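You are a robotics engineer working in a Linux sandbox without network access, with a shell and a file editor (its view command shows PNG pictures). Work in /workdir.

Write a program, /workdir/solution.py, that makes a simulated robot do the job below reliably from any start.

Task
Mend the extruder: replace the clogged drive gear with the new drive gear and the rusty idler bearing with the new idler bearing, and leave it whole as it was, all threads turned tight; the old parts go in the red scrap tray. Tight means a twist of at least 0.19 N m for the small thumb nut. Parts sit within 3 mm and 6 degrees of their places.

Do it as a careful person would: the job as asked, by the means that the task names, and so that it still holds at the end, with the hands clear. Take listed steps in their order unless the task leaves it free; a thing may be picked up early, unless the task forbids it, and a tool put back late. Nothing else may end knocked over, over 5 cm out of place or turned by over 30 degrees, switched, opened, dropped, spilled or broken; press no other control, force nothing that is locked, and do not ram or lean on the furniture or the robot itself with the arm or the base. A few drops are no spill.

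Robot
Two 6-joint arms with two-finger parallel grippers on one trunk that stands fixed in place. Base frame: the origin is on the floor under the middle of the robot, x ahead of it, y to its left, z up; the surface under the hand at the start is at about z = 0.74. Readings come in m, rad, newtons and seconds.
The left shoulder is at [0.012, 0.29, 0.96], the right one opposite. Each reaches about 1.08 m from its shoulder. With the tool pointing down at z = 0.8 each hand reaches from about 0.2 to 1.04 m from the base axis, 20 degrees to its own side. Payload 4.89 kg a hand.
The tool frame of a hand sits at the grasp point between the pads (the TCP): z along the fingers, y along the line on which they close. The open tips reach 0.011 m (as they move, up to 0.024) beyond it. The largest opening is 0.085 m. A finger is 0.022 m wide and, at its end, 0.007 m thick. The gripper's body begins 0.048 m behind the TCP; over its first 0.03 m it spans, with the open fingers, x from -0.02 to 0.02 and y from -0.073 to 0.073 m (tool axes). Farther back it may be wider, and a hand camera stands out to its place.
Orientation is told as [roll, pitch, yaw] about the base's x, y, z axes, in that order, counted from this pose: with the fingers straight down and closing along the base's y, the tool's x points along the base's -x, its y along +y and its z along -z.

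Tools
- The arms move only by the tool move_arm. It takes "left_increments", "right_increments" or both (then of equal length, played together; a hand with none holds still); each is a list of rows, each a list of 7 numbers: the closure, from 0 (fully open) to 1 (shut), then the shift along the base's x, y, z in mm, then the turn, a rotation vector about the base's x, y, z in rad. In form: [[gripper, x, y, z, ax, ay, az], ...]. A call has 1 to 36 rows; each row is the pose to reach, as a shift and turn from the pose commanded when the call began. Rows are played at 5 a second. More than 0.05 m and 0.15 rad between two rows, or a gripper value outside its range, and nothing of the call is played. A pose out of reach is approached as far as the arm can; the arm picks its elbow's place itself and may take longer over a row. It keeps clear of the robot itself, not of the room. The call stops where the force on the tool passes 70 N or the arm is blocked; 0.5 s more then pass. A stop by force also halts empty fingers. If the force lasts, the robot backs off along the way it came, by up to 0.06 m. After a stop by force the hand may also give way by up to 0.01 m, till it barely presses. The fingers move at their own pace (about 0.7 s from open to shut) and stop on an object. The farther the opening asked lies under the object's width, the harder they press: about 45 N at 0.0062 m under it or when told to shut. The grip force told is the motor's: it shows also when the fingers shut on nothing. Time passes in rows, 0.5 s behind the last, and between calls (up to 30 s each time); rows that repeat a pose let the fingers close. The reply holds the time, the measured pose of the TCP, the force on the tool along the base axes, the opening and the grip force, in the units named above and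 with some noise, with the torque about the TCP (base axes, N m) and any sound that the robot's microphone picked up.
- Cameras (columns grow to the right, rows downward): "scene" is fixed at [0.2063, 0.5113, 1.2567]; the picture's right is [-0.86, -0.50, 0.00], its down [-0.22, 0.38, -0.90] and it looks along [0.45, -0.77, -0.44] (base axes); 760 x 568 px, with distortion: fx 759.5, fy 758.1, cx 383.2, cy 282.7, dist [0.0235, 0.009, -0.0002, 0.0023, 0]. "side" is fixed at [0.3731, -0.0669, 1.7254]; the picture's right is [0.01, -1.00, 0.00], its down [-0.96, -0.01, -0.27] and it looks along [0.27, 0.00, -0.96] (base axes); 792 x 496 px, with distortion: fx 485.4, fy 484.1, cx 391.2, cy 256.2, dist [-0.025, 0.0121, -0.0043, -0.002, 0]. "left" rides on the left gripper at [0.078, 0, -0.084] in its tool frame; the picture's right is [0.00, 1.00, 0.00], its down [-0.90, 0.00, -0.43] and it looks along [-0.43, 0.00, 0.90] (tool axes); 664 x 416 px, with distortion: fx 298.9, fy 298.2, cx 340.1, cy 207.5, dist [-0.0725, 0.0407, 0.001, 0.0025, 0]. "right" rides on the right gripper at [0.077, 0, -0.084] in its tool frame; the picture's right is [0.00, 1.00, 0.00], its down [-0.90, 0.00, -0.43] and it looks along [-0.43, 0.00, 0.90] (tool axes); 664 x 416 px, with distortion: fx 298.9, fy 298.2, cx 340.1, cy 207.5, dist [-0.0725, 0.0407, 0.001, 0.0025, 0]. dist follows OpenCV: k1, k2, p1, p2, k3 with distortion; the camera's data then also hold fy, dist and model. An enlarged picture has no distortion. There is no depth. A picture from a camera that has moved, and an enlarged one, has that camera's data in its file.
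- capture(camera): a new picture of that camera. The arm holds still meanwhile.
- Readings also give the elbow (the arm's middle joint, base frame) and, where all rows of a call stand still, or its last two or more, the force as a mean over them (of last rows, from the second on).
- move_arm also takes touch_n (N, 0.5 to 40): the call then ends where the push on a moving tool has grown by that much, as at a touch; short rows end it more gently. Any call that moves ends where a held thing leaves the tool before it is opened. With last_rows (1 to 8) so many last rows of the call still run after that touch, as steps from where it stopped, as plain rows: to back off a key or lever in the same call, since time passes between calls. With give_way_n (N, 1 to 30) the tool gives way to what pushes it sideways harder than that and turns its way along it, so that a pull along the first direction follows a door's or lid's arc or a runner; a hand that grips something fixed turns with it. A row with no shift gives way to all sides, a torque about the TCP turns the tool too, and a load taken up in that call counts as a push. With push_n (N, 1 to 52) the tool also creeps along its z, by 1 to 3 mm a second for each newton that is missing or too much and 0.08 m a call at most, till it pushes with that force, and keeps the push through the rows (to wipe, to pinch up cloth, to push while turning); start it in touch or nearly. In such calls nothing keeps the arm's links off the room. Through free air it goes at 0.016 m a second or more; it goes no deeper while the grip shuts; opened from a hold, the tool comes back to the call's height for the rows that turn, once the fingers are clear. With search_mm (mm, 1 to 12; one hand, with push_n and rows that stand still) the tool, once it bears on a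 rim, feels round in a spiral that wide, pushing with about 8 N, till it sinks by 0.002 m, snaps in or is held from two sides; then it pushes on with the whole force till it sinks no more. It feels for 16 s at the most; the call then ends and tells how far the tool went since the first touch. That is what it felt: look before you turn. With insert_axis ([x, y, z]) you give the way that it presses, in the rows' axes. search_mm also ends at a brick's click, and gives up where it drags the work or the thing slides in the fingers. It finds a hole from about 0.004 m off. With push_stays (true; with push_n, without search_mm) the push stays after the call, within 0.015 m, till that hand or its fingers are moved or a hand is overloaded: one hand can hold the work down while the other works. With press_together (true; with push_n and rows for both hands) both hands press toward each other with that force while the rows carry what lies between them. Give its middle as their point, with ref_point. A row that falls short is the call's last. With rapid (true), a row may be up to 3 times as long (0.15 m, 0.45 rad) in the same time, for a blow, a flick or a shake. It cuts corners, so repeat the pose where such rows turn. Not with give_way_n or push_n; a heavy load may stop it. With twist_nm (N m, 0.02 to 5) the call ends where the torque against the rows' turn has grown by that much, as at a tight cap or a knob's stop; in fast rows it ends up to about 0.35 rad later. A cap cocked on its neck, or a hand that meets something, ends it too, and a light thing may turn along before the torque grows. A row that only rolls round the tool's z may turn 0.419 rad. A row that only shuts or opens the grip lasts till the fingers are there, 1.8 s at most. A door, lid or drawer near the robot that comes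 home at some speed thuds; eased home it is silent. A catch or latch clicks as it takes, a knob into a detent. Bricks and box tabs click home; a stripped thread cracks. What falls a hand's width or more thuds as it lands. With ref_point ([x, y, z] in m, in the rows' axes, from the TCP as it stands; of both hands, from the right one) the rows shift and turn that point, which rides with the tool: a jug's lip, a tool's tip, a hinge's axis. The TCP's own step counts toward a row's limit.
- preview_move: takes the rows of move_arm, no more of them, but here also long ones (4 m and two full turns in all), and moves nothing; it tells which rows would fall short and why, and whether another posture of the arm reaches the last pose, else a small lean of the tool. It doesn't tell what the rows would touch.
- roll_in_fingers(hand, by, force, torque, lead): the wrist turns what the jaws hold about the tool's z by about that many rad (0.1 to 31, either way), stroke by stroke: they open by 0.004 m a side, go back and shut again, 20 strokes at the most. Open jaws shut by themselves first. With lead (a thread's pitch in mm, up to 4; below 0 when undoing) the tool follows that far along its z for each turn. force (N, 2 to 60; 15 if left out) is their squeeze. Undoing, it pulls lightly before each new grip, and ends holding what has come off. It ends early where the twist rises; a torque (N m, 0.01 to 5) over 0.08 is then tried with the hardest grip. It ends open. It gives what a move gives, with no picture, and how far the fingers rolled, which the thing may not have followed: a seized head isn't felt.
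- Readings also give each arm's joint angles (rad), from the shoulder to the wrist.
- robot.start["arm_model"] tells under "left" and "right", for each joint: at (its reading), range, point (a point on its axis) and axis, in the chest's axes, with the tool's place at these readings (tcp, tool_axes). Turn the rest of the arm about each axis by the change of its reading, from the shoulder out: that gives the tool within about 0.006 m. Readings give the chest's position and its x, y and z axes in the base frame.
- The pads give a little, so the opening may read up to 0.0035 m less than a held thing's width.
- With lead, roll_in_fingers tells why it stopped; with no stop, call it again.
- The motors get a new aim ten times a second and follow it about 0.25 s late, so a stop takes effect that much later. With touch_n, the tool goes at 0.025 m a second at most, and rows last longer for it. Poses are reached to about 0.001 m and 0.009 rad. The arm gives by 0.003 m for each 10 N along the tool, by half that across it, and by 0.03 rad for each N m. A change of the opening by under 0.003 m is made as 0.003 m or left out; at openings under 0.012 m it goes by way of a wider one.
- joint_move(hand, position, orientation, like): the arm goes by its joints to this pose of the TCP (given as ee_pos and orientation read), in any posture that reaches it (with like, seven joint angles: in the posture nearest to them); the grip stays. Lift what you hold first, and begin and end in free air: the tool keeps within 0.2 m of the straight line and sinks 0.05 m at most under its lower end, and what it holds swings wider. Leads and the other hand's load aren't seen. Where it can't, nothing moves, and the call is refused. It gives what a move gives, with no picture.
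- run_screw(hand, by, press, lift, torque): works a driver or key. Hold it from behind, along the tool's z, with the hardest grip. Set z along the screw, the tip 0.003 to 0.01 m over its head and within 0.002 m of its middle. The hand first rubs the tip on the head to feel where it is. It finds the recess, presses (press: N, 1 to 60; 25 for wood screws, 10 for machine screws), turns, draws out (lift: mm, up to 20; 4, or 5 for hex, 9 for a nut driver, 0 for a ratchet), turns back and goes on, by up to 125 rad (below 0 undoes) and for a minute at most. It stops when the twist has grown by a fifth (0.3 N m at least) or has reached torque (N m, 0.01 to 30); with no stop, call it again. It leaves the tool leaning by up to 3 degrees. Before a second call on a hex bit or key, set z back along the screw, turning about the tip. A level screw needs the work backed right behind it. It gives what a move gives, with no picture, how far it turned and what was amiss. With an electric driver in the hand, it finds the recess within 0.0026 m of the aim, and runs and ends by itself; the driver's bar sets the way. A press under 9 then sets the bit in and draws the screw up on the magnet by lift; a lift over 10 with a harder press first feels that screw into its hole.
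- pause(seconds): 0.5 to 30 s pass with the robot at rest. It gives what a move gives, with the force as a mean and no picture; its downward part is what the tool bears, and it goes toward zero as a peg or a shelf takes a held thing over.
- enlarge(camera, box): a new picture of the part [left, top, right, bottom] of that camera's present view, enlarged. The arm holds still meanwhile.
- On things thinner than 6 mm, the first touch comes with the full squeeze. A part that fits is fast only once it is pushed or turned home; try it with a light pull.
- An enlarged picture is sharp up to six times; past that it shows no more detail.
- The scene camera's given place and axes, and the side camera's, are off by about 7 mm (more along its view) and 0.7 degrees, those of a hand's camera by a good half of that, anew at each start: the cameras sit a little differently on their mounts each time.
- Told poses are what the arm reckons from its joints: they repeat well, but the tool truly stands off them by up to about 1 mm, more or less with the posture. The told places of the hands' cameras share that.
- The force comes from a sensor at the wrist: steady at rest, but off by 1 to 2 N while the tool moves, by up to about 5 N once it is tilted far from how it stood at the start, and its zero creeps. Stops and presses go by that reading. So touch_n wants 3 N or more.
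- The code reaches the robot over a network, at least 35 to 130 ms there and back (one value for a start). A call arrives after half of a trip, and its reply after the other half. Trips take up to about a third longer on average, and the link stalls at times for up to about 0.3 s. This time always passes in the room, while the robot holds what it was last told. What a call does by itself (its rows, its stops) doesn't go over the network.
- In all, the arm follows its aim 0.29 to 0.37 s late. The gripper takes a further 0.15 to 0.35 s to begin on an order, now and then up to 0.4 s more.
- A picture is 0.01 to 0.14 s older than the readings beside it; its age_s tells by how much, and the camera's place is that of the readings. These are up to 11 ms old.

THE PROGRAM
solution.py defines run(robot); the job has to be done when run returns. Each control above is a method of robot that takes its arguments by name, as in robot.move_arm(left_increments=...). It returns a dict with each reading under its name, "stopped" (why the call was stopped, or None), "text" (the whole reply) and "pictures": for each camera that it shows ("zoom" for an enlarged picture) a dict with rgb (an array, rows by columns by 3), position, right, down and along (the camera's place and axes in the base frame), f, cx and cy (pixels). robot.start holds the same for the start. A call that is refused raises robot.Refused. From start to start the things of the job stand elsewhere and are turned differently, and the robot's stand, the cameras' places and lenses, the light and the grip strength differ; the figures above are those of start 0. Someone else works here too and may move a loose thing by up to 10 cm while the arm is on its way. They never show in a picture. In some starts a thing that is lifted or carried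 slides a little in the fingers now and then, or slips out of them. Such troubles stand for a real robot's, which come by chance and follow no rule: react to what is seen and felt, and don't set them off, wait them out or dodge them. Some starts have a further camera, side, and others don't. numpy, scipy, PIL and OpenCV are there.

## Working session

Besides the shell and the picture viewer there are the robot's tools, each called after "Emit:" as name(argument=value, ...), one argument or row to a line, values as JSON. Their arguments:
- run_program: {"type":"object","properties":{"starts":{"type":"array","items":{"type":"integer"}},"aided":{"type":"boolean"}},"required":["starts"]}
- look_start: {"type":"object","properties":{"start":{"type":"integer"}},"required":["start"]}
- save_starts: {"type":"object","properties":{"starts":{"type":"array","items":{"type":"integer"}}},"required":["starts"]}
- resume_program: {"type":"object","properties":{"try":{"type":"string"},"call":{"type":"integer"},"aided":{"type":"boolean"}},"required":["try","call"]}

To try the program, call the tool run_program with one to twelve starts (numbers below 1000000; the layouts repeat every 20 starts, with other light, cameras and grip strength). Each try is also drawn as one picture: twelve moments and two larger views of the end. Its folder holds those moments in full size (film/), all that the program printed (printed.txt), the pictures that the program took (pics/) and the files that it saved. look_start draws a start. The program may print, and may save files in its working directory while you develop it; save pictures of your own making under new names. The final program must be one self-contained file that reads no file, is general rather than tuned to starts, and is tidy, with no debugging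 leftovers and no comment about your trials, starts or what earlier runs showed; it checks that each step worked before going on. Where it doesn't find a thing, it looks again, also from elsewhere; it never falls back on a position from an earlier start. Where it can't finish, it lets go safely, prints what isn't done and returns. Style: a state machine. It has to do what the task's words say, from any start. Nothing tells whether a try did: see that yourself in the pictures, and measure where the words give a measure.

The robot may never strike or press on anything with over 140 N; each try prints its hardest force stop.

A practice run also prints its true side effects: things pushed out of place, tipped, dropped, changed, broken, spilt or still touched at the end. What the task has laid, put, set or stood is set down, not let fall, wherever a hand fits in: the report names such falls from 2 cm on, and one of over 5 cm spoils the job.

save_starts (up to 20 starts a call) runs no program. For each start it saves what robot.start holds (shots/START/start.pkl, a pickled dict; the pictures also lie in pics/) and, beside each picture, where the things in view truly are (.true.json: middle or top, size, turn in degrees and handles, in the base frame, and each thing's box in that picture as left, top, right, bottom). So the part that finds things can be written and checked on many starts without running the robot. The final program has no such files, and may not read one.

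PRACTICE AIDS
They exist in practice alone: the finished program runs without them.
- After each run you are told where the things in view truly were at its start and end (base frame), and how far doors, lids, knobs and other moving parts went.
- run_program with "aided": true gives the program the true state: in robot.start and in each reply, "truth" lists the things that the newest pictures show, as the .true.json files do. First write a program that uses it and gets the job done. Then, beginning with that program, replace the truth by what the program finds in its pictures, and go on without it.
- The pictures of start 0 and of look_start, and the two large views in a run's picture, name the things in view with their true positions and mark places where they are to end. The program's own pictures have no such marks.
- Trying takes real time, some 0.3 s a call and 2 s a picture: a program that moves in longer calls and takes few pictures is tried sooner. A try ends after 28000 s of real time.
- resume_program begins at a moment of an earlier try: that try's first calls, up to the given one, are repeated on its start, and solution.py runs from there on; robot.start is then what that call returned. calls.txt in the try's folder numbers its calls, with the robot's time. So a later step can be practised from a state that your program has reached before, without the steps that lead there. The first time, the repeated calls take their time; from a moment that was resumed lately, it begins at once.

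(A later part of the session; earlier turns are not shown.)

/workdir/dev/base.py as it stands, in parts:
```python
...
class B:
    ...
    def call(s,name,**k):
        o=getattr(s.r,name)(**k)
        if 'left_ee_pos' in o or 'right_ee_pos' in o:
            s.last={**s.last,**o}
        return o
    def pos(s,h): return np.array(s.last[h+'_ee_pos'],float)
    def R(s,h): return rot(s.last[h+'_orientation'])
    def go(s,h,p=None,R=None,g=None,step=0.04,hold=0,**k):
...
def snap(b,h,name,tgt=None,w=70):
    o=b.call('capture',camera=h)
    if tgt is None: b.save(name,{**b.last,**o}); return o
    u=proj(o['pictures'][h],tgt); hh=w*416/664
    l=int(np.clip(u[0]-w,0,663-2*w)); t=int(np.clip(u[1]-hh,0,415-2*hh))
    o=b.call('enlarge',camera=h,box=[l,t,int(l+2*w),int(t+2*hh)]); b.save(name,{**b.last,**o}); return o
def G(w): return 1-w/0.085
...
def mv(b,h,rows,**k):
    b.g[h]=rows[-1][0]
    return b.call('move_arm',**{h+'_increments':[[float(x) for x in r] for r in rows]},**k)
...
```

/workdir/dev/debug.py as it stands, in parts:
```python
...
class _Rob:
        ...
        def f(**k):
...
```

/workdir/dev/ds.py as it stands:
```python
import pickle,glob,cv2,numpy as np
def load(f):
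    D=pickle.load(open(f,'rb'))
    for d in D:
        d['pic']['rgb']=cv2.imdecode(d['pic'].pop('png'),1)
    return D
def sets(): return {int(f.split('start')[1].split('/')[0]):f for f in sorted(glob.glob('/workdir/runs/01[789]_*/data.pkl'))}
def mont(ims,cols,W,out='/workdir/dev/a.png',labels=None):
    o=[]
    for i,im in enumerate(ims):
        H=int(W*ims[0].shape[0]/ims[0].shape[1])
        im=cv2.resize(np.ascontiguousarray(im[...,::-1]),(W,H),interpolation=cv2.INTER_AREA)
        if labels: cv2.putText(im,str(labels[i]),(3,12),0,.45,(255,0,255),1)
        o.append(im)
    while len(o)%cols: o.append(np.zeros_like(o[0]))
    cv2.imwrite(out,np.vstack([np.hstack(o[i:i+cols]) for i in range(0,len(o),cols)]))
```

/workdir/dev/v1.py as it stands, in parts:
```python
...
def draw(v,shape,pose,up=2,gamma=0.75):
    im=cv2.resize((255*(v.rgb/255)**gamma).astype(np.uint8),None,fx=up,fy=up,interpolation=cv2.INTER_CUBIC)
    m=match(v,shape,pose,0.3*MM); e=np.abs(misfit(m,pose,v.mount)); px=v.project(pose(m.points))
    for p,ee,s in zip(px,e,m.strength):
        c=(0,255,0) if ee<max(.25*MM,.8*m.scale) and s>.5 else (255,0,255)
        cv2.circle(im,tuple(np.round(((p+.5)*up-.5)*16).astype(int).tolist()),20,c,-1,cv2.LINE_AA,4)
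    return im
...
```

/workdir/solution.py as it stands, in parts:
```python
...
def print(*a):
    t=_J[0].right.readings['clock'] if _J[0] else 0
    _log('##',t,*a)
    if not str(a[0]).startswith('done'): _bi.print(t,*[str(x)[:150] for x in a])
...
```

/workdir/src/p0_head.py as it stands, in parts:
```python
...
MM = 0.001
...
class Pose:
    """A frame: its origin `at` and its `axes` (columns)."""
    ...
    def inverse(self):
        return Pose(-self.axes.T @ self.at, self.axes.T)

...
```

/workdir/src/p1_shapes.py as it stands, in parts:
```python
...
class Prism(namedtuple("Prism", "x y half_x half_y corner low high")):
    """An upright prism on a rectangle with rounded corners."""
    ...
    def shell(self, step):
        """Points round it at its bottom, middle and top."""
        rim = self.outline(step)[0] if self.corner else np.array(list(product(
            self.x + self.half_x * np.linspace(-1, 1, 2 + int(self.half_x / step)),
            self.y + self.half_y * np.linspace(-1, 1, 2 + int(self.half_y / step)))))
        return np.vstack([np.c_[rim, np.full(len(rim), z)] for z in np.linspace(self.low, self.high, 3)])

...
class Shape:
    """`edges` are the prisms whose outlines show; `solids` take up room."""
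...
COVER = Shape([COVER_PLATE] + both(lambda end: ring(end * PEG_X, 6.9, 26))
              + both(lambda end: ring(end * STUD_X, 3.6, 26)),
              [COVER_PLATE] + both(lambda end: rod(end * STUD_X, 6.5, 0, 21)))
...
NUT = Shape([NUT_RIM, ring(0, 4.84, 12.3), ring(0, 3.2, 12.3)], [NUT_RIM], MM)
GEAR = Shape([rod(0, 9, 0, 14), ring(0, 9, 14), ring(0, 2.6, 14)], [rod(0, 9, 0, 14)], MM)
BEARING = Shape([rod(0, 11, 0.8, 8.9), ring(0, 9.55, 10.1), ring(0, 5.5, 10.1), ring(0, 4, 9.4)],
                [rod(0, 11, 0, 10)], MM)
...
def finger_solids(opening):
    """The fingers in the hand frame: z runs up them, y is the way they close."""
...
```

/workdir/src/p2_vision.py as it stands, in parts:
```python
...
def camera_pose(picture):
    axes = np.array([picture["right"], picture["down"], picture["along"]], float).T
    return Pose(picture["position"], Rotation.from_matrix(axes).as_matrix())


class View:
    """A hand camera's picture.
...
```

```bash
cd /workdir && echo 105; awk '/^## .*done: tell the/{f=1} /^## .*done: scrap the clog/{f=0} f' runs/019_start105/log.txt | cut -c1-270; echo 102;  awk '/^## .*done: scrap the rusty/{f=1} /^## .*done: fit the new bear/{f=0} f' runs/019_start102/log.txt | cut -c1-250
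```

```text
105
## 265.7 done: tell the gear's end from the bearing's
[115] 267.3 r move<travel<hover 3  p [566.2, 47.3, 894.8] e [-0.3, -0.3, 0.0] o [0.0, -0.002, 1.274] F [-0.2, -0.6, 0.8] Tz 0.04 w 26.1 0.1  
[116] pic #21 enlarge [179, 61, 505, 266]
    fit locate<measure_body<scrap_part BODY q 0.78 [563.51, 37.22, 739.79] rpy [0.0, 0.0, -107.0]
[117] 268.9 r move<scrap_part 4  p [569.0, 54.6, 843.5] e [0.1, -0.3, 0.2] o [0.0, -0.004, 1.274] F [0.4, -0.7, 1.4] Tz 0.05 w 26.1 0.1  
[118] 271.2 r feel<close_on<scrap_part 8 {'touch_n': 4.0} p [568.8, 54.4, 821.9] e [-0.1, -0.5, 0.6] o [0.0, -0.002, 1.274] F [0.2, -0.1, 1.1] Tz 0.05 w 26.1 0.1  
[119] 272.6 r set_fingers<close_on<scrap_part 1  p [568.9, 54.4, 821.9] e [-0.0, -0.5, 0.6] o [0.0, -0.002, 1.274] F [0.5, -0.3, 1.2] Tz 0.03 w 18.2 43.6  
[120] 273.8 r draw_off<scrap_part 3  p [568.9, 54.4, 821.9] e [-0.0, -0.5, 0.6] o [0.0, -0.002, 1.274] F [0.7, -0.4, 1.2] Tz 0.05 w 18.2 44.1  
[121] 275.1 r draw_off<scrap_part 3  p [568.8, 54.2, 822.8] e [-0.1, -0.7, 0.3] o [0.0, -0.002, 1.274] F [0.5, -0.2, 0.7] Tz 0.03 w 18.2 43.6  
[122] 276.3 r draw_off<scrap_part 3  p [568.9, 54.4, 824.7] e [-0.0, -0.5, 0.2] o [0.0, -0.002, 1.274] F [0.2, -0.4, 0.5] Tz 0.04 w 18.2 44.1  
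[123] 277.5 r draw_off<scrap_part 3  p [568.9, 54.3, 826.8] e [-0.0, -0.6, 0.3] o [0.0, -0.002, 1.274] F [0.3, -0.7, 0.3] Tz 0.04 w 18.2 43.6  
[124] 279.8 r draw_off<scrap_part 8  p [569.3, 54.6, 845.2] e [0.4, -0.3, 0.1] o [0.0, -0.002, 1.274] F [0.5, -0.2, 0.0] Tz 0.02 w 18.2 43.3  
[125] 283.4 r move<travel<hover 15  p [620.7, -204.8, 894.8] e [-0.2, -0.3, 0.0] o [0.002, 0.002, 0.002] F [0.3, -0.5, 0.6] Tz 0.02 w 18.2 44.5  
[126] pic #22 enlarge [168, 29, 502, 238]
    fit locate<scrap_part SCRAP_TRAY q 1.0 [606.09, -211.37, 741.57] rpy [0.0, 0.0, 97.2]
[127] 284.8 r move<travel<hover 3  p [603.6, -189.9, 895.1] e [-0.2, -0.3, 0.3] o [0.002, 0.002, 0.002] F [0.1, -0.4, 0.7] Tz 0.04 w 18.2 43.9  
[128] pic #23 enlarge [284, 202, 401, 275]
    fit measure_grip<set_down<scrap_part GEAR q 0.83 [-7.67, 0.93, -27.33] rpy [-0.1, -0.4, -179.9]
[129] 286.2 r move<set_down<scrap_part 3  p [611.6, -190.7, 787.5] e [0.4, -0.2, 0.3] o [-0.003, -0.007, 0.002] F [-0.5, -0.5, 1.4] Tz 0.03 w 18.2 43.4  
[130] 287.8 r feel<set_down<scrap_part 11 {'touch_n': 4.0} p [612.0, -190.2, 782.1] e [0.8, 0.3, 15.9] o [-0.002, -0.005, 0.002] F [0.1, 0.4, 2.7] Tz 0.04 w 0.0 33.5 stopped in row 5 (right hand): the force on the tool changed by as much as was asked; the commanded pose
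## 287.8 trouble at 'scrap the clogged gear': the clogged gear slipped out of the right hand
[131] 289.2 r set_fingers<recover 1  p [611.9, -190.2, 782.4] e [-0.1, 0.0, 0.3] o [-0.004, -0.004, 0.002] F [-0.4, -0.7, 4.3] Tz 0.04 w 7.9 0.1  
[132] 290.8 r move<recover 5  p [611.2, -190.5, 893.8] e [-0.8, -0.3, -1.0] o [-0.002, -0.005, 0.002] F [-0.2, -0.5, 0.9] Tz 0.03 w 7.9 0.1  
[133] 293.3 r move<travel<find 9  p [569.3, -39.9, 1159.9] e [-0.7, 0.1, -0.1] o [-0.002, -0.051, 0.0] F [0.0, -0.6, 0.9] Tz 0.04 w 85.1 0.1  
[134] pic #24 capture None
[135] pic #25 enlarge [195, 92, 305, 162]
    fit locate<spot<find GEAR q 0.99 [605.12, -190.69, 741.97] rpy [0.0, 0.0, 0.0]
[136] 296.3 r move<travel<hover 9  p [604.9, -190.5, 894.4] e [-0.2, 0.2, -0.4] o [0.002, 0.0, -0.787] F [0.5, -0.9, 0.8] Tz 0.03 w 38.3 0.1  
[137] pic #26 enlarge [286, 132, 396, 201]
    fit locate<pick<fetch GEAR q 0.99 [605.29, -190.38, 743.78] rpy [0.0, 0.0, 0.0]
[138] 298.1 r move<pick<fetch 5  p [604.9, -190.9, 796.6] e [-0.4, -0.5, -0.2] o [0.002, 0.0, -0.787] F [0.3, -1.0, 0.6] Tz 0.03 w 29.7 0.0  
[139] pic #27 enlarge [288, 190, 399, 259]
    fit locate<pick<fetch GEAR q 0.97 [605.3, -190.57, 743.89] rpy [0.0, 0.0, 0.0]
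[140] 300.5 r feel<close_on<pick 8 {'touch_n': 4.0} p [605.3, -190.2, 772.9] e [-0.0, 0.4, -0.5] o [0.002, 0.0, -0.787] F [0.2, -0.8, 1.3] Tz 0.02 w 29.7 0.1  
[141] 301.9 r set_fingers<close_on<pick 1  p [605.4, -190.2, 773.0] e [0.1, 0.4, -0.4] o [0.002, 0.0, -0.787] F [0.3, -0.8, 1.1] Tz 0.02 w 18.2 44.1  
[142] 305.0 r move<travel<hover 12  p [626.8, -211.5, 894.5] e [0.3, -0.1, -0.3] o [0.0, 0.002, -0.007] F [-0.1, -0.4, 0.6] Tz 0.04 w 18.2 43.7  
[143] pic #28 enlarge [165, 27, 503, 239]
    fit locate<scrap_part SCRAP_TRAY q 1.0 [606.34, -211.47, 741.61] rpy [0.0, 0.0, 97.2]
[144] 306.4 r move<travel<hover 3  p [603.9, -189.5, 894.9] e [-0.1, 0.1, 0.1] o [0.0, 0.002, 0.002] F [0.1, -0.8, 0.8] Tz 0.04 w 18.2 43.7  
[145] pic #29 enlarge [288, 216, 398, 285]
    fit measure_grip<set_down<scrap_part GEAR q 0.85 [0.21, 0.89, -28.85] rpy [0.0, 0.3, 45.1]
[146] 307.8 r move<set_down<scrap_part 3  p [603.8, -190.3, 788.8] e [0.1, 0.3, 0.2] o [0.0, -0.011, 0.002] F [0.2, -0.7, 0.5] Tz 0.03 w 18.2 43.8  
[147] 310.5 r feel<set_down<scrap_part 11 {'touch_n': 4.0} p [603.9, -190.3, 773.1] e [0.2, 0.3, 5.5] o [0.0, -0.009, 0.002] F [-0.4, -0.9, 1.7] Tz 0.06 w 18.2 43.8 stopped in row 10 (right hand): the force on the tool changed by as much as was asked; the commanded pose
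[148] 311.7 r set_fingers<let_go<set_down 1  p [603.9, -190.3, 773.1] e [0.0, 0.0, 0.0] o [0.0, -0.009, 0.002] F [-0.1, -0.6, 1.5] Tz 0.05 w 25.7 0.1  
[149] 312.6 r move<set_down<scrap_part 1  p [603.9, -190.6, 803.6] e [0.0, -0.3, 0.5] o [0.0, -0.011, 0.002] F [0.4, -1.0, 0.7] Tz 0.03 w 25.7 0.0  
102
## 358.5 done: scrap the rusty bearing
[164] 361.5 r move<travel<rest 11  p [479.4, -460.0, 1070.1] e [-0.6, 0.0, 0.1] o [0.0, 0.0, -0.002] F [0.7, 0.1, -0.4] Tz -0.01 w 30.9 0.1  
[165] 364.4 l move<travel<hover 11  p [720.8, 220.1, 894.3] e [-0.5, -0.2, -0.6] o [0.0, 0.002, -0.005] F [0.7, -0.1, 0.3] Tz -0.02 w 38.0 0.1  
[166] pic #28 enlarge [284, 141, 395, 210]
    fit locate<pick<fetch GEAR q 0.97 [723.09, 223.81, 743.87] rpy [0.0, 0.0, 0.0]
[167] 366.2 l move<pick<fetch 5  p [723.3, 223.8, 796.6] e [0.2, -0.0, -0.3] o [0.0, 0.0, -0.005] F [0.2, 0.5, 0.3] Tz 0.0 w 30.0 0.1  
[168] pic #29 enlarge [282, 199, 393, 268]
    fit locate<pick<fetch GEAR q 0.99 [723.22, 223.73, 744.26] rpy [0.0, 0.0, 0.0]
[169] 368.7 l feel<close_on<pick 8 {'touch_n': 4.0} p [722.9, 223.8, 774.1] e [-0.3, 0.1, 0.3] o [0.0, 0.002, -0.005] F [-0.3, -0.4, 0.9] Tz 0.0 w 30.0 0.1  
[170] 370.2 l set_fingers<close_on<pick 1  p [722.9, 223.8, 774.1] e [-0.3, 0.1, 0.3] o [0.0, 0.002, -0.005] F [-0.2, -0.2, 0.8] Tz 0.01 w 18.1 39.9  
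[171] 373.7 l move<travel<hover 14  p [558.4, -13.2, 894.5] e [-0.1, -0.4, -0.4] o [0.002, -0.002, -1.037] F [-0.4, 0.2, -0.1] Tz -0.01 w 18.1 40.1  
[172] pic #30 enlarge [282, 225, 392, 294]
    fit measure_grip<put_on<fit_part GEAR q 0.97 [0.15, -0.35, -30.65] rpy [-0.0, 0.1, 0.3]
[173] pic #31 enlarge [180, 101, 498, 300]
    fit locate<measure_body<put_on BODY q 0.88 [563.55, -22.16, 740.26] rpy [0.0, 0.0, -59.8]
[174] 375.6 l move<put_on<fit_part 4  p [557.8, -12.2, 847.4] e [-0.4, 0.1, 0.5] o [0.002, -0.002, -1.037] F [0.2, -0.1, 0.4] Tz 0.0 w 18.1 40.3  
[175] 378.5 l feel<put_on<fit_part 11 {'touch_n': 4.0} p [558.1, -12.5, 831.7] e [-0.1, -0.2, 0.3] o [0.001, -0.001, -1.045] F [-0.1, 0.2, 0.4] Tz 0.01 w 18.1 39.7  
[176] 379.8 l set_fingers<let_go<fit_part 1  p [558.1, -12.5, 831.8] e [-0.1, -0.2, 0.4] o [0.001, -0.001, -1.045] F [-0.3, 0.2, 0.8] Tz 0.0 w 23.5 0.1  
[177] 380.7 l move<press_home<fit_part 1  p [557.9, -12.3, 852.4] e [-0.3, 0.0, -0.5] o [0.001, -0.001, -1.045] F [-0.3, 0.3, -0.5] Tz -0.02 w 23.5 0.0  
[178] 382.0 l move<press_home<fit_part 3  p [556.6, -9.5, 853.1] e [0.1, 0.6, 0.2] o [0.001, -0.001, -1.045] F [-0.5, 0.4, 0.3] Tz -0.01 w 12.8 0.0  
[179] 385.3 l feel<press_home<fit_part 13 {'touch_n': 4.0} p [556.2, -10.2, 832.3] e [-0.3, -0.1, 4.0] o [0.001, -0.001, -1.045] F [-0.7, 0.4, 1.0] Tz 0.0 w 12.8 0.2 stopped in row 13 (left hand): the force on the tool changed by as much as was asked
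[180] 388.6 l push<press_home<fit_part 10 {'push_n': 30, 'insert_axis': [0, 0, -1]} p [557.2, -10.0, 832.2] e [1.0, 0.2, -0.1] o [-0.002, -0.001, -1.045] F [-6.0, 5.3, 27.8] Tz -0.02 w 10.7 0.7  
[181] 390.3 l press_home<fit_part 5  p [557.1, -10.2, 832.4] e [0.9, 0.0, -2.8] o [0.0, 0.002, -1.046] F [0.5, 1.4, 6.0] Tz -0.01 w 10.5 0.1  
[182] 392.2 l move<travel<hover 6  p [557.0, -10.3, 888.8] e [0.5, -0.2, -6.1] o [0.0, 0.002, -1.046] F [-0.1, 0.2, 0.4] Tz -0.02 w 40.3 0.1  
## 392.2 done: fit the new gear
[183] 395.4 l move<travel<hover 12  p [657.6, 92.9, 895.2] e [0.2, -0.1, 0.3] o [-0.005, 0.003, 0.002] F [-0.1, 0.2, 0.6] Tz 0.0 w 40.3 0.1  
[184] pic #32 enlarge [285, 137, 396, 206]
    fit locate<pick<fetch BEARING q 0.9 [658.58, 96.16, 740.41] rpy [0.0, 0.0, 0.0]
[185] 397.3 l move<pick<fetch 5  p [658.1, 97.0, 789.4] e [-0.5, 0.8, 0.1] o [-0.003, -0.002, 0.002] F [0.1, 0.2, 0.1] Tz 0.0 w 34.4 0.0  
[186] pic #33 enlarge [281, 201, 392, 270]
    fit locate<pick<fetch BEARING q 0.97 [658.53, 96.16, 740.85] rpy [0.0, 0.0, 0.0]
[187] 399.7 l feel<close_on<pick 8 {'touch_n': 4.0} p [658.2, 97.0, 767.0] e [-0.3, 0.8, 0.3] o [-0.003, 0.0, 0.002] F [-0.3, 0.2, 0.7] Tz 0.0 w 34.4 0.0  
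[188] 401.0 l set_fingers<close_on<pick 1  p [658.2, 97.0, 767.0] e [-0.3, 0.8, 0.3] o [-0.003, 0.0, 0.002] F [-0.1, 0.2, 0.8] Tz 0.0 w 22.1 39.4  
[189] 404.5 l move<travel<hover 14  p [569.1, -31.6, 895.2] e [0.0, 0.1, 0.3] o [0.002, -0.002, -1.049] F [0.2, 0.6, 0.0] Tz -0.02 w 22.1 40.0  
[190] pic #34 enlarge [280, 225, 394, 297]
    fit measure_grip<put_on<fit_part BEARING q 0.89 [-0.12, -0.34, -26.32] rpy [0.0, 0.4, -0.1]
[191] pic #35 enlarge [178, 71, 499, 273]
    fit locate<measure_body<put_on BODY q 0.88 [563.61, -22.33, 739.91] rpy [0.0, 0.0, -59.8]
[192] 406.5 l move<put_on<fit_part 4  p [569.7, -31.7, 842.1] e [0.3, -0.1, -0.1] o [-0.003, -0.005, -1.049] F [0.2, -0.0, -0.1] Tz 0.01 w 22.1 39.9  
[193] 408.5 l feel<put_on<fit_part 8 {'touch_n': 4.0} p [569.6, -31.1, 836.0] e [0.2, 0.5, 5.8] o [-0.003, -0.005, -1.049] F [-0.6, 0.9, 0.7] Tz 0.0 w 22.1 39.3 stopped in row 7 (left hand): the force on the tool changed by as much as was asked; the 
[194] 409.8 l set_fingers<let_go<fit_part 1  p [569.6, -31.1, 836.1] e [0.0, 0.0, 0.1] o [-0.003, -0.005, -1.04] F [-0.5, 0.4, 0.6] Tz 0.0 w 27.5 0.0  
[195] 410.7 l move<press_home<fit_part 1  p [569.0, -31.1, 848.3] e [-0.6, 0.0, -0.6] o [-0.003, -0.005, -1.04] F [0.0, 0.3, 0.0] Tz -0.02 w 27.5 0.1  
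[196] 411.9 l move<press_home<fit_part 3  p [570.4, -35.0, 848.9] e [-0.2, -0.6, -0.0] o [-0.003, -0.005, -1.04] F [-0.0, 0.4, 0.5] Tz -0.01 w 12.8 0.0  
[197] 413.7 l feel<press_home<fit_part 12 {'touch_n': 4.0} p [570.3, -34.7, 843.5] e [-0.3, -0.3, 17.6] o [-0.002, -0.005, -1.04] F [0.0, 0.0, 0.4] Tz 0.01 w 12.8 0.2 stopped in row 6 (left hand): the force on the tool changed by as much as was asked
[198] 416.4 l push<press_home<fit_part 10 {'push_n': 30, 'insert_axis': [0, 0, -1]} p [570.6, -34.9, 837.7] e [0.3, -0.2, -5.8] o [0.005, 0.004, -1.04] F [-5.3, 4.2, 23.8] Tz 0.02 w 13.2 1.6  
[199] 419.1 l push<press_home<fit_part 10 {'push_n': 50, 'insert_axis': [0, 0, -1]} p [570.5, -35.0, 830.3] e [0.2, -0.3, 1.6] o [0.012, -0.002, -1.038] F [-8.9, 7.3, 44.6] Tz 0.03 w 12.0 11.2  
[200] 421.2 l press_home<fit_part 7  p [570.2, -35.2, 830.5] e [-0.1, -0.5, -2.8] o [0.005, -0.003, -1.04] F [-1.0, -0.6, 11.7] Tz 0.01 w 10.1 4.7  
[201] 423.1 l move<travel<hover 6  p [570.6, -34.4, 886.7] e [-0.0, 0.0, -8.2] o [0.002, 0.005, -1.04] F [-0.5, 0.3, -0.1] Tz -0.02 w 39.9 0.1  
## 423.1 trouble at 'fit the new bearing': the left arm fell short of its aim
[202] 424.4 l set_fingers<recover 1  p [570.6, -34.4, 886.7] e [0.0, 0.0, 0.0] o [0.002, 0.005, -1.04] F [-0.4, 0.3, -0.1] Tz -0.02 w 48.1 0.1  
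[203] 425.7 l move<recover 3  p [570.4, -34.3, 895.1] e [-0.2, 0.1, 0.2] o [0.002, 0.005, -1.04] F [-0.1, 0.3, 0.3] Tz -0.03 w 48.1 0.0  
[204] 428.8 l move<travel<rest 12  p [479.8, 460.2, 1070.1] e [-0.2, 0.2, 0.1] o [0.002, -0.005, -0.004] F [0.2, 0.6, 0.1] Tz -0.02 w 48.1 0.0  
[205] 432.1 r move<travel<hover 13  p [568.9, -31.8, 894.7] e [-0.2, 0.0, -0.2] o [0.001, 0.002, -1.042] F [0.4, 0.4, -0.2] Tz 0.01 w 30.9 0.0  
[206] pic #36 enlarge [173, 62, 499, 266]
    fit locate<measure_body<fit_part BODY q 0.77 [563.91, -22.2, 739.77] rpy [0.0, 0.0, -59.6]
[207] 433.4 r move<press_home<fit_part 2  p [569.3, -31.8, 848.9] e [0.3, 0.0, -0.0] o [0.0, 0.002, -1.042] F [0.3, 0.2, 0.1] Tz 0.0 w 30.9 0.0  
[208] 434.7 r move<press_home<fit_part 3  p [571.4, -34.9, 848.9] e [0.4, -0.6, -0.0] o [0.0, 0.002, -1.042] F [0.1, 0.2, -0.5] Tz -0.01 w 12.8 0.1  
[209] 437.8 r feel<press_home<fit_part 12 {'touch_n': 4.0} p [571.1, -34.8, 830.5] e [0.1, -0.5, 4.7] o [0.0, 0.002, -1.04] F [0.4, 0.2, 0.3] Tz 0.0 w 12.4 0.1 stopped in row 12 (right hand): the force on the tool changed by as much as was asked; the
[210] 440.4 r push<press_home<fit_part 10 {'push_n': 30, 'insert_axis': [0, 0, -1]} p [571.7, -34.1, 830.5] e [0.6, 0.7, 0.0] o [0.002, -0.004, -1.04] F [-3.6, -3.6, 26.0] Tz 0.01 w 10.5 4.9  
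[211] 442.4 r press_home<fit_part 5  p [570.8, -34.4, 830.6] e [-0.3, 0.4, -2.9] o [0.002, -0.002, -1.04] F [0.4, -0.2, 0.4] Tz 0.0 w 12.4 0.1 stopped in row 5 (right hand): the held thing left the tool; the commanded pose is now the measured one 
## 442.4 trouble at 'fit the new bearing': the right arm was stopped: stopped in row 5 (right hand): the held thing left the tool; the commanded pose is now the measured one
[212] 443.7 r set_fingers<recover 1  p [570.9, -34.4, 830.6] e [0.1, 0.0, 0.0] o [0.002, -0.002, -1.04] F [0.2, 0.0, -0.0] Tz 0.0 w 20.4 0.2  
[213] 445.4 r move<recover 4  p [571.1, -34.6, 894.7] e [0.3, -0.2, -0.2] o [0.002, -0.002, -1.04] F [-0.1, 0.1, -0.5] Tz -0.02 w 20.4 0.1  
[214] 446.8 r move<travel<hover 3  p [569.9, -31.4, 894.4] e [0.4, 0.3, -0.5] o [0.002, -0.002, -1.04] F [0.3, -0.0, -0.7] Tz 0.0 w 29.6 0.1  
[215] pic #37 enlarge [171, 60, 498, 266]
    fit locate<measure_body<fit_part BODY q 0.79 [563.9, -22.26, 739.9] rpy [0.0, 0.0, -59.6]
[216] 448.1 r move<press_home<fit_part 2  p [569.9, -31.3, 848.8] e [0.3, 0.3, -0.1] o [0.002, -0.002, -1.04] F [-0.2, 0.3, -0.3] Tz 0.0 w 29.6 0.1  
[217] 449.4 r move<press_home<fit_part 3  p [571.4, -34.3, 849.2] e [0.4, 0.0, 0.3] o [0.002, -0.002, -1.04] F [0.1, 0.4, -0.4] Tz 0.01 w 12.4 0.0  
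[218] 452.3 r feel<press_home<fit_part 12 {'touch_n': 4.0} p [571.2, -34.3, 830.4] e [0.2, 0.0, 4.5] o [0.002, -0.002, -1.04] F [0.3, 0.0, 0.8] Tz 0.01 w 12.4 0.0 stopped in row 12 (right hand): the force on the tool changed by as much as was asked; 
[219] 455.0 r push<press_home<fit_part 10 {'push_n': 30, 'insert_axis': [0, 0, -1]} p [572.1, -34.0, 830.5] e [0.9, 0.3, 0.1] o [0.002, 0.002, -1.04] F [-3.8, -3.4, 25.9] Tz 0.02 w 10.7 5.6  
[220] 457.3 r press_home<fit_part 5  p [571.6, -34.2, 830.5] e [0.4, 0.1, -3.0] o [0.002, 0.002, -1.04] F [0.2, 0.2, 0.2] Tz 0.0 w 12.0 0.0 stopped in row 5 (right hand): the held thing left the tool; the commanded pose is now the measured one 
## 457.3 trouble at 'fit the new bearing': the right arm was stopped: stopped in row 5 (right hand): the held thing left the tool; the commanded pose is now the measured one
[221] 458.6 r set_fingers<recover 1  p [571.6, -34.1, 830.5] e [0.0, 0.1, 0.0] o [0.002, 0.002, -1.04] F [0.2, 0.2, -0.2] Tz 0.0 w 19.9 0.0  
[222] 460.1 r move<recover 4  p [571.3, -34.1, 894.7] e [-0.3, 0.1, -0.2] o [0.002, 0.002, -1.04] F [-0.1, 0.0, -0.5] Tz -0.02 w 19.9 0.1  
[223] 461.4 r move<travel<hover 3  p [570.1, -32.3, 894.9] e [0.6, -0.6, 0.0] o [0.002, 0.002, -1.04] F [0.3, -0.1, -0.7] Tz -0.02 w 30.0 0.2  
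[224] pic #38 enlarge [172, 60, 498, 265]
    fit locate<measure_body<fit_part BODY q 0.79 [563.96, -22.27, 739.89] rpy [0.0, 0.0, -59.6]
[225] 462.7 r move<press_home<fit_part 2  p [570.0, -31.9, 848.8] e [0.3, 0.1, -0.1] o [0.002, 0.002, -1.04] F [0.3, 0.0, -0.3] Tz 0.01 w 30.0 0.1  
[226] 464.0 r move<press_home<fit_part 3  p [570.7, -33.7, 848.7] e [-0.4, 0.6, -0.2] o [0.002, 0.002, -1.04] F [0.1, 0.0, -0.3] Tz 0.0 w 12.0 0.0  
[227] 466.9 r feel<press_home<fit_part 12 {'touch_n': 4.0} p [571.0, -34.5, 830.5] e [-0.1, -0.2, 4.6] o [0.002, 0.002, -1.04] F [-0.1, 0.0, 0.8] Tz 0.01 w 12.0 0.1 stopped in row 12 (right hand): the force on the tool changed by as much as was asked
[228] 469.6 r push<press_home<fit_part 10 {'push_n': 30, 'insert_axis': [0, 0, -1]} p [571.5, -34.2, 830.3] e [0.5, 0.3, -0.2] o [0.005, 0.002, -1.04] F [-5.1, -3.6, 26.2] Tz 0.04 w 12.8 3.0  
[229] 471.3 r press_home<fit_part 5  p [571.3, -34.3, 830.4] e [0.3, 0.2, -2.9] o [0.002, 0.002, -1.04] F [-1.2, -0.8, 3.1] Tz 0.01 w 12.0 0.0  
[230] 473.2 r move<travel<hover 6  p [570.8, -34.4, 890.8] e [-0.3, -0.1, -4.1] o [0.0, -0.007, -1.04] F [0.3, 0.3, -0.9] Tz -0.02 w 39.9 0.0  
```

```bash
cd /workdir && cat dev/base.py; sed -n 178,193p runs/019_start101/calls.txt | cut -c1-200; grep -A14 "done: tighten the first" runs/019_start103/log.txt | cut -c1-220
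```

```text
import numpy as np, cv2, pickle, time
from scipy.spatial.transform import Rotation as Rot
R0=np.diag([-1.,1,-1])
def rot(o): return Rot.from_euler('xyz',o).as_matrix()@R0
def Rz(a): return Rot.from_rotvec([0,0,a]).as_matrix()
class B:
    def __init__(s,robot):
        s.r=robot; s.last=robot.start; s.g={h:max(0,min(1,1-robot.start[h+'_opening']/0.085)) for h in('left','right')}; s.n=0
    def call(s,name,**k):
        o=getattr(s.r,name)(**k)
        if 'left_ee_pos' in o or 'right_ee_pos' in o:
            s.last={**s.last,**o}
        return o
    def pos(s,h): return np.array(s.last[h+'_ee_pos'],float)
    def R(s,h): return rot(s.last[h+'_orientation'])
    def go(s,h,p=None,R=None,g=None,step=0.04,hold=0,**k):
        p0,Ra=s.pos(h),s.R(h)
        d=np.zeros(3) if p is None else np.array(p)-p0
        w=np.zeros(3) if R is None else Rot.from_matrix(R@Ra.T).as_rotvec()
        if g is not None: s.g[h]=g
        n=max(1,int(np.ceil(max(np.linalg.norm(d)/step,np.linalg.norm(w)/0.14))))
        rows=[[s.g[h],*(d*1000*i/n),*(w*i/n)] for i in range(1,n+1)]
        rows+= [rows[-1]]*hold
        rows=[[float(x) for x in r] for r in rows]
        return s.call('move_arm',**{h+'_increments':rows},**k)
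    def save(s,name,o):
        pickle.dump({k:v for k,v in o.items()},open(name+'.pkl','wb'))
        for c,p in o['pictures'].items(): cv2.imwrite(f'{name}_{c}.png',p['rgb'][...,::-1])
    def brief(s,tag,h,o=None):
        o=o or s.last
        print(tag,'t',o.get('clock'),'p',o.get(h+'_ee_pos'),'o',o.get(h+'_orientation'),'F',o.get(h+'_wrist_force'),'T',o.get(h+'_torque'),'open',o.get(h+'_opening'),'gf',o.get(h+'_finger_force'),'stop',o.get('stopped'))
def proj(p,X):
    d=np.asarray(X,float)-p['position']
    x,y,z=d@p['right'],d@p['down'],d@p['along']
    x=x/z;y=y/z
    if 'dist' in p and p['dist'] is not None:
        k1,k2,p1,p2,k3=p['dist'];r2=x*x+y*y;f=1+k1*r2+k2*r2*r2+k3*r2**3
        x,y=x*f+2*p1*x*y+p2*(r2+2*x*x),y*f+p1*(r2+2*y*y)+2*p2*x*y
    return np.stack([p['f']*x+p['cx'],p.get('fy',p['f'])*y+p['cy']],-1)
def thing(o,name): return [t for t in (o['truth']['things'] if isinstance(o['truth'],dict) else o['truth']) if t['name']==name]
def snap(b,h,name,tgt=None,w=70):
    o=b.call('capture',camera=h)
    if tgt is None: b.save(name,{**b.last,**o}); return o
    u=proj(o['pictures'][h],tgt); hh=w*416/664
    l=int(np.clip(u[0]-w,0,663-2*w)); t=int(np.clip(u[1]-hh,0,415-2*hh))
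    o=b.call('enlarge',camera=h,box=[l,t,int(l+2*w),int(t+2*hh)]); b.save(name,{**b.last,**o}); return o
def G(w): return 1-w/0.085
def tail(o): return ' | '.join(o['text'].split('chest axes')[1].split('\n')[1:])
def mv(b,h,rows,**k):
    b.g[h]=rows[-1][0]
    return b.call('move_arm',**{h+'_increments':[[float(x) for x in r] for r in rows]},**k)
def yawto(b,h,yaw):
    cur=b.last[h+'_orientation'][2]; q=b.last[h+'_joint angles']
    return yaw-cur
def spin(b,h,q7):
    q=b.last[h+'_joint angles'][6]; d=(q7-q)*(1 if h=='left' else -1); n=int(np.ceil(abs(d)/0.41))
    return mv(b,h,[[b.g[h],0,0,0,0,0,d*i/n] for i in range(1,n+1)])
T0=time.time()
def rt(): return round(time.time()-T0,1)
178 400.1 s move_arm
179 400.2 s enlarge
180 402.7 s move_arm
181 405.0 s move_arm
182 406.4 s move_arm
183 407.6 s move_arm
184 409.0 s move_arm
185 410.3 s move_arm
186 411.6 s move_arm
187 412.9 s move_arm
188 414.2 s move_arm
189 415.5 s move_arm
190 416.8 s move_arm
191 418.1 s move_arm
192 419.3 s move_arm
193 423.6 s move_arm
## 567.2 done: tighten the first thumb nut
[262] 570.8 r move<travel<rest 11  p [479.5, -459.8, 1069.6] e [-0.5, 0.2, -0.4] o [0.003, -0.002, 0.025] F [0.2, 0.1, -0.4] Tz 0.02 w 33.5 0.1  
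[263] 574.1 l move<travel<hover 13  p [439.0, 24.8, 893.5] e [-0.7, -0.2, -0.9] o [0.0, 0.003, 0.0] F [0.2, -0.3, -0.2] Tz 0.0 w 45.3 0.0  
[264] pic #48 enlarge [279, 130, 394, 202]
    fit locate<pick<fetch NUT q 0.97 [441.31, 24.3, 739.25] rpy [0.0, 0.0, -114.6]
[265] 576.3 l move<pick<fetch 5  p [441.5, 24.0, 789.7] e [0.2, -0.3, 0.1] o [0.0, 0.003, 0.0] F [0.4, 0.1, -0.3] Tz 0.01 w 37.2 0.0  
[266] pic #49 enlarge [274, 192, 399, 270]
    fit locate<pick<fetch NUT q 0.02 [444.83, 26.32, 739.38] rpy [0.0, 0.0, -89.2]
## 576.3 trouble at 'tighten the second thumb nut': the second thumb nut was not where it had been
[267] 577.9 l set_fingers<recover 1  p [441.5, 24.0, 789.8] e [0.0, 0.0, 0.1] o [0.0, 0.003, 0.0] F [0.1, 0.4, 0.1] Tz 0.0 w 45.3 0.1  
[268] 579.6 l move<recover 5  p [441.5, 24.0, 894.8] e [0.0, 0.0, 0.4] o [0.0, 0.003, 0.0] F [-0.1, 0.4, -0.3] Tz -0.01 w 45.3 0.1  
[269] 582.8 l move<travel<rest 11  p [479.5, 460.6, 1069.7] e [-0.5, 0.6, -0.3] o [-0.002, 0.003, 0.0] F [0.5, 0.0, -0.5] Tz -0.01 w 45.3 0.1  
[270] 586.0 r move<travel<find 12  p [570.2, -39.5, 1160.0] e [0.2, 0.5, 0.0] o [-0.005, -0.047, 0.0] F [-0.2, -0.0, 0.3] Tz 0.02 w 85.3 0.0  
[271] pic #50 capture None
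[272] pic #51 enlarge [394, 0, 505, 69]
```

```bash
cd /workdir && cp solution.py dev/sol_v1.py && cat dev/base.py > solution.py && cat >> solution.py <<'E'
def run(robot):
    b=B(robot); h='right'; b.g[h]=G(0.03)
    p=np.array([0.5545,-0.1176,0.8203]); R=b.R(h); Z=np.array([0,0,1.])
    def st(tag):
        o=b.last; print(tag,np.round(b.pos(h)*1000,1),o.get(h+'_mean force'),o[h+'_opening'],o[h+'_finger_force'],(o['stopped'] or '')[:60])
    def tr():
        o=b.call('capture',camera=h); return [(t['centre'],t['yaw'],t['tilt']) for t in o['truth'] if t['name'] in('rusty idler bearing','extruder body')]
    # pad friction by pushing down
    b.go(h,p+Z*0.004,R,step=0.004,hold=2); b.go(h,g=1); mv(b,h,[[1,0,0,0,0,0,0]]*3); st('closed')
    for i in range(12):
        mv(b,h,[[1,0,0,-1.5,0,0,0]]*3); st('down')
        if b.pos(h)[2]<p[2]+0.001: break
    mv(b,h,[[1,0,0,1.5*(i+1)-3,0,0,0]]*3); st('relax')
    b.go(h,g=G(0.03)); mv(b,h,[[b.g[h],0,0,10,0,0,0]]*3); b.go(h,p,R,step=0.004,hold=2); b.go(h,g=1); mv(b,h,[[1,0,0,0,0,0,0]]*3); st('closed')
    for i in range(16):
        mv(b,h,[[1,0,0,1.5,0,0,0]]*3); st('up')
        if b.pos(h)[2]>p[2]+0.0012: print(tr()); snap(b,h,f'u{i}',b.pos(h)-Z*0.018,w=60)
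        if b.last[h+'_opening']<0.01: break
E
```

```text
(no output)
```

Emit:
resume_program(
  try="019_start101",
  call=180,
  aided=true,
)

```text
start 101: the program ran to its end; ended at 451 s after 61 calls; force stops 0; side effects: ex base is still touched; ex idler old is still touched; picture: runs/020_start101/film.png
truly, at the start (base frame, m): extruder body middle [0.543, -0.109, 0.787], turned -40.0 degrees; new drive gear middle [0.597, 0.295, 0.751], turned 151.0 degrees; new idler bearing middle [0.568, 0.045, 0.745], turned -31.0 degrees; extruder cover middle [0.543, -0.109, 0.807], turned -40.0 degrees; small thumb nut middle [0.515, -0.085, 0.826], turned -40.0 degrees; small thumb nut middle [0.572, -0.132, 0.826], turned -40.0 degrees; clogged drive gear middle [0.535, -0.102, 0.801], turned -40.0 degrees; rusty idler bearing middle [0.552, -0.116, 0.801], turned -40.0 degrees; red scrap tray top [0.643, -0.321, 0.744], turned -93.0 degrees; scrap tray middle [0.643, -0.321, 0.752], turned -93.0 degrees; extruder spares tray middle [0.612, 0.215, 0.744], turned -102.0 degrees; leaflet middle [0.837, -0.024, 0.873], turned -93.0 degrees
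truly, at the end (base frame, m): extruder body middle [0.542, -0.108, 0.787], turned -38.0 degrees; new drive gear middle [0.597, 0.295, 0.751], turned 151.0 degrees; new idler bearing middle [0.568, 0.045, 0.745], turned -31.0 degrees; extruder cover middle [0.35, -0.066, 0.753], turned -38.0 degrees; small thumb nut middle [0.396, -0.276, 0.746], turned 56.0 degrees; small thumb nut middle [0.396, -0.185, 0.746], turned 62.0 degrees; clogged drive gear middle [0.643, -0.3, 0.751], turned 180.0 degrees; rusty idler bearing middle [0.551, -0.116, 0.824], turned -38.0 degrees; red scrap tray top [0.643, -0.321, 0.744], turned -93.0 degrees; scrap tray middle [0.643, -0.321, 0.752], turned -93.0 degrees; leaflet middle [0.837, -0.024, 0.873], turned -93.0 degrees; extruder spares tray middle [0.612, 0.215, 0.744], turned -102.0 degrees
closed [ 554.9 -117.5  824.1] [0.73, 2.4, 0.69] 0.0221 43.0 
down [ 554.9 -117.5  824.1] [1.47, 0.44, 3.73] 0.0221 43.0 
down [ 554.9 -117.5  824.1] [0.86, 0.15, 6.24] 0.0221 43.2 
down [ 554.9 -117.5  824.1] [-0.37, -0.46, 10.94] 0.0221 42.7 
down [ 554.9 -117.5  824.1] [-0.96, -0.79, 13.45] 0.0221 42.8 
down [ 554.9 -117.5  824. ] [-2.1, -1.4, 18.02] 0.0221 42.6 
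down [ 554.9 -117.5  824. ] [-2.76, -1.71, 20.65] 0.0221 43.0 
down [ 555.1 -117.5  823.4] [-3.44, -2.08, 23.71] 0.0221 42.3 
down [ 555.4 -117.4  821.8] [-3.3, -2.34, 23.61] 0.0221 42.4 
down [ 555.2 -117.8  819.7] [-3.26, -1.9, 22.99] 0.0221 42.2 
relax [ 555.2 -117.8  819.7] [2.94, 1.17, 0.57] 0.0221 42.5 
closed [ 554.8 -117.   820.2] [1.59, 2.96, -0.04] 0.0221 43.1 
up [ 554.8 -117.   820.2] [1.13, 3.0, -4.02] 0.0221 42.9 
up [ 554.8 -117.   820.2] [1.81, 3.32, -6.48] 0.0221 42.9 
up [ 554.8 -117.   820.2] [3.07, 3.96, -11.32] 0.0221 42.8 
up [ 554.8 -117.   820.2] [3.68, 4.31, -13.74] 0.0221 43.2 
up [ 554.7 -117.   820.2] [4.9, 4.89, -18.47] 0.0221 43.1 
up [ 554.6 -117.1  820.5] [5.68, 5.18, -20.73] 0.0221 42.8 
up [ 554.6 -117.2  821.2] [6.56, 5.65, -23.76] 0.0221 42.7 
up [ 554.7 -117.2  822.4] [6.34, 5.49, -24.29] 0.0221 42.7 
[([0.542, -0.108, 0.787], -38.0, 0), ([0.551, -0.115, 0.803], -38.0, 1)]
up [ 554.5 -117.2  823.8] [6.27, 5.42, -24.38] 0.0221 42.8 
[([0.542, -0.108, 0.787], -38.0, 0), ([0.551, -0.115, 0.804], -38.0, 1)]
up [ 554.7 -117.2  825.8] [6.06, 5.65, -23.89] 0.0221 42.5 
[([0.542, -0.108, 0.787], -38.0, 0), ([0.551, -0.115, 0.805], -38.0, 1)]
up [ 554.6 -117.2  827. ] [6.08, 5.45, -23.82] 0.0221 43.3 
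[([0.542, -0.108, 0.787], -38.0, 0), ([0.551, -0.115, 0.807], -38.0, 1)]
up [ 554.5 -117.4  828.4] [5.96, 5.52, -23.92] 0.0221 43.0 
[([0.542, -0.108, 0.787], -38.0, 0), ([0.551, -0.115, 0.808], -38.0, 1)]
up [ 554.4 -117.3  830. ] [5.98, 5.39, -23.59] 0.0221 43.1 
[([0.542, -0.108, 0.787], -38.0, 0), ([0.551, -0.115, 0.809], -38.0, 1)]
up [ 554.4 -117.8  841.2] [2.0, 1.98, -7.33] 0.0221 42.5 
[([0.542, -0.108, 0.787], -38.0, 0), ([0.551, -0.115, 0.821], -38.0, 1)]
up [ 554.4 -117.7  843. ] [-0.22, 0.77, -0.37] 0.0221 43.0 
[([0.542, -0.108, 0.787], -38.0, 0), ([0.551, -0.115, 0.822], -38.0, 1)]
up [ 554.4 -118.5  844.4] [0.04, 0.53, -0.32] 0.0221 42.4 
[([0.542, -0.108, 0.787], -38.0, 0), ([0.551, -0.116, 0.824], -38.0, 1)]
```

```bash
cd /workdir && cat dev/base.py > solution.py && cat >> solution.py <<'E'
def run(robot):
    b=B(robot); h='right'; b.g[h]=G(0.03)
    p=np.array([0.5545,-0.1176,0.8203]); R=b.R(h); Z=np.array([0,0,1.])
    def st(tag):
        o=b.last; print(tag,np.round(b.pos(h)*1000,1),o[h+'_orientation'],o.get(h+'_mean force'),o[h+'_torque'],o[h+'_opening'],o[h+'_finger_force'],(o['stopped'] or '')[:60])
    def tr():
        o=b.call('capture',camera=h); return [(t['centre'],t['yaw'],t['tilt']) for t in o['truth'] if t['name'] in('rusty idler bearing','extruder body')]
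    b.go(h,p,R,step=0.004,hold=2); b.go(h,g=1); mv(b,h,[[1,0,0,0,0,0,0]]*3); st('closed')
    def step(dz):
        F=np.array(b.last[h+'_mean force']); d=F[:2]*0.15
        mv(b,h,[[1,*d,dz,0,0,0]]*3)
    for i in range(16):
        step(1.2); st('up')
        if b.last[h+'_mean force'][2]<-15: break
    ref=list(R@np.array([-1,0,0.])*0.0065)
    print(ref,tr())
    for a in (0.05,0.1,0.1):
        mv(b,h,[[1,0,0,0,0,0,x] for x in (a,a,-a,-a,a,a,-a,-a,0,0,0)],ref_point=ref); st('twist'); 
    print(tr())
    for i in range(12):
        step(1.0); st('up')
        if b.pos(h)[2]>p[2]+0.004: break
    print(tr())
    for a in (0.1,0.1):
        mv(b,h,[[1,0,0,0,0,0,x] for x in (a,a,-a,-a,a,a,-a,-a,0,0,0)],ref_point=ref); st('twist'); 
    print(tr())
E
```

```text
(no output)
```

Emit:
resume_program(
  try="019_start101",
  call=180,
  aided=true,
)

```text
start 101: the program ran to its end; ended at 437 s after 23 calls; force stops 0; side effects: ex base is still touched; ex idler old is still touched; picture: runs/021_start101/film.png
truly, at the start (base frame, m): extruder body middle [0.543, -0.109, 0.787], turned -40.0 degrees; new drive gear middle [0.597, 0.295, 0.751], turned 151.0 degrees; new idler bearing middle [0.568, 0.045, 0.745], turned -31.0 degrees; extruder cover middle [0.543, -0.109, 0.807], turned -40.0 degrees; small thumb nut middle [0.515, -0.085, 0.826], turned -40.0 degrees; small thumb nut middle [0.572, -0.132, 0.826], turned -40.0 degrees; clogged drive gear middle [0.535, -0.102, 0.801], turned -40.0 degrees; rusty idler bearing middle [0.552, -0.116, 0.801], turned -40.0 degrees; red scrap tray top [0.643, -0.321, 0.744], turned -93.0 degrees; scrap tray middle [0.643, -0.321, 0.752], turned -93.0 degrees; extruder spares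 tray middle [0.612, 0.215, 0.744], turned -102.0 degrees; leaflet middle [0.837, -0.024, 0.873], turned -93.0 degrees
truly, at the end (base frame, m): extruder body middle [0.542, -0.108, 0.787], turned -38.0 degrees; new drive gear middle [0.597, 0.295, 0.751], turned 151.0 degrees; new idler bearing middle [0.568, 0.045, 0.745], turned -31.0 degrees; extruder cover middle [0.35, -0.066, 0.753], turned -38.0 degrees; small thumb nut middle [0.396, -0.276, 0.746], turned 56.0 degrees; small thumb nut middle [0.396, -0.185, 0.746], turned 62.0 degrees; clogged drive gear middle [0.643, -0.3, 0.751], turned 180.0 degrees; rusty idler bearing middle [0.551, -0.114, 0.811], turned -38.0 degrees; red scrap tray top [0.643, -0.321, 0.744], turned -93.0 degrees; scrap tray middle [0.643, -0.321, 0.752], turned -93.0 degrees; leaflet middle [0.837, -0.024, 0.873], turned -93.0 degrees; extruder spares tray middle [0.612, 0.215, 0.744], turned -102.0 degrees
closed [ 555.  -117.6  819.7] [-0.002, 0.0, 2.491] [-0.44, -0.03, 0.79] [-0.04, -0.05, 0.0] 0.0221 43.0 
up [ 555.  -117.6  819.8] [-0.002, 0.002, 2.491] [2.62, 0.06, -3.29] [-0.03, -0.12, -0.01] 0.0221 42.8 
up [ 554.9 -117.6  819.8] [-0.002, 0.002, 2.491] [1.81, 2.77, -5.85] [-0.04, -0.13, -0.03] 0.0221 43.2 
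up [ 555.  -117.6  819.8] [-0.002, 0.0, 2.491] [-1.96, 1.34, -9.25] [0.01, -0.1, -0.01] 0.0221 43.1 
up [ 555.  -117.6  819.8] [0.0, 0.002, 2.491] [-1.31, -1.84, -13.02] [-0.07, -0.1, 0.0] 0.0221 42.7 
up [ 554.9 -117.6  819.8] [-0.001, 0.006, 2.49] [1.96, -0.31, -19.32] [-0.09, -0.17, -0.01] 0.0221 42.8 
[np.float64(-0.005172212453633235), np.float64(0.003936777658756114), np.float64(7.0473141211557785e-22)] [([0.542, -0.108, 0.787], -38.0, 0), ([0.551, -0.114, 0.801], -38.0, 0)]
twist [ 555.1 -117.2  821.7] [-0.001, 0.006, 2.489] [0.52, -0.3, -14.18] [-0.19, -0.14, 0.0] 0.0221 42.7 
twist [ 555.  -117.1  823.7] [-0.001, 0.0, 2.491] [0.1, -0.3, -7.78] [-0.11, -0.07, -0.06] 0.0221 42.5 
twist [ 554.7 -117.3  824.2] [-0.002, 0.004, 2.483] [0.12, 0.08, -4.49] [-0.15, 0.01, -0.06] 0.0221 42.5 
[([0.542, -0.108, 0.787], -38.0, 0), ([0.551, -0.114, 0.805], -38.0, 0)]
up [ 554.7 -117.3  824.2] [-0.002, 0.004, 2.485] [2.83, 0.37, -7.25] [-0.14, -0.03, -0.02] 0.0221 42.8 
up [ 554.7 -117.3  824.2] [0.0, 0.002, 2.485] [-1.68, 1.32, -9.92] [-0.14, 0.01, 0.0] 0.0221 42.9 
up [ 554.7 -117.2  824.2] [0.0, 0.004, 2.485] [-0.74, -1.36, -13.27] [-0.13, 0.03, 0.0] 0.0221 42.6 
up [ 554.7 -117.2  824.3] [0.002, 0.004, 2.485] [-0.41, -1.78, -16.21] [-0.18, -0.04, 0.01] 0.0221 42.9 
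up [ 554.7 -117.3  824.3] [-0.002, 0.003, 2.485] [0.97, 3.03, -19.69] [-0.1, -0.06, -0.01] 0.0221 42.7 
up [ 555.  -117.2  825.3] [0.002, 0.005, 2.485] [-0.62, -0.92, -20.95] [-0.25, -0.08, 0.0] 0.0221 42.5 
[([0.542, -0.108, 0.787], -38.0, 0), ([0.551, -0.114, 0.806], -38.0, 0)]
twist [ 555.1 -117.1  828.6] [0.001, 0.003, 2.489] [-0.82, -0.48, -10.89] [-0.18, -0.09, -0.07] 0.0221 42.6 
twist [ 555.1 -117.1  830.2] [-0.002, 0.004, 2.484] [-0.53, -0.74, -5.23] [-0.13, -0.04, -0.04] 0.0221 43.1 
[([0.542, -0.108, 0.787], -38.0, 0), ([0.551, -0.114, 0.811], -38.0, 0)]
```

```bash
cd /workdir && cat > dev/v2.py <<'E'
exec(open('/workdir/dev/v1.py').read())
def rview(d):
    told=camera_pose(d['pic']); hand=told*Pose(*d['camera']).inverse()
    bl=[hand(p.shell(8*MM)) for p in finger_solids(d['opening'])]
    if d['held']:
        sh=NUT if 'nut' in d['held'] else COVER if 'cover' in d['held'] else GEAR if 'gear' in d['held'] else BEARING
        if not (d['fits'] and 'measure_grip' in d['fits'][0][6]): bl+=[hand(Pose(*d['grip'])(p.shell(8*MM))) for p in sh.solids]
    if d['fits'] and 'measure_grip' in d['fits'][0][6]:
        return View(d['pic'],Pose(*d['camera']),Pose(*d['mount']),[p.shell(8*MM) for p in finger_solids(d['opening'])])
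    return View(d['pic'],told,Pose(*d['mount']),bl)
def fshape(f):
    return globals()[f[0]] if f[0]!='BODY' else Shape([Prism(*p) for p in f[1]],[Prism(*p) for p in f[2]])
def show(items,cols=2,W=900,gamma=0.6,k=-1):
    ims=[];lab=[];C={}
    for run,i in items:
        D=C.get(run) or C.setdefault(run,load(glob.glob(f'/workdir/runs/{run}*/data.pkl')[0])); d=D[i]; v=rview(d)
        if d['fits']: f=d['fits'][k]; ims.append(draw(v,fshape(f),Pose(f[3],f[4]),gamma=gamma)); lab.append(f'{run} #{i} {f[0]} {f[5]:.2f}')
        else: ims.append(d['pic']['rgb']); lab.append(f'{run} #{i}')
    mont(ims,cols,W,labels=lab)
if __name__=='__main__' and len(sys.argv)>2:
    a=sys.argv[3:]; show([(x.split(':')[0],int(i)) for x in a for i in x.split(':')[1].split(',')],int(sys.argv[1]),int(sys.argv[2]))
E
python3 dev/v2.py 2 900 019_start101:24,25 019_start105:21 019_start102:36
```

```text
(no output)
```

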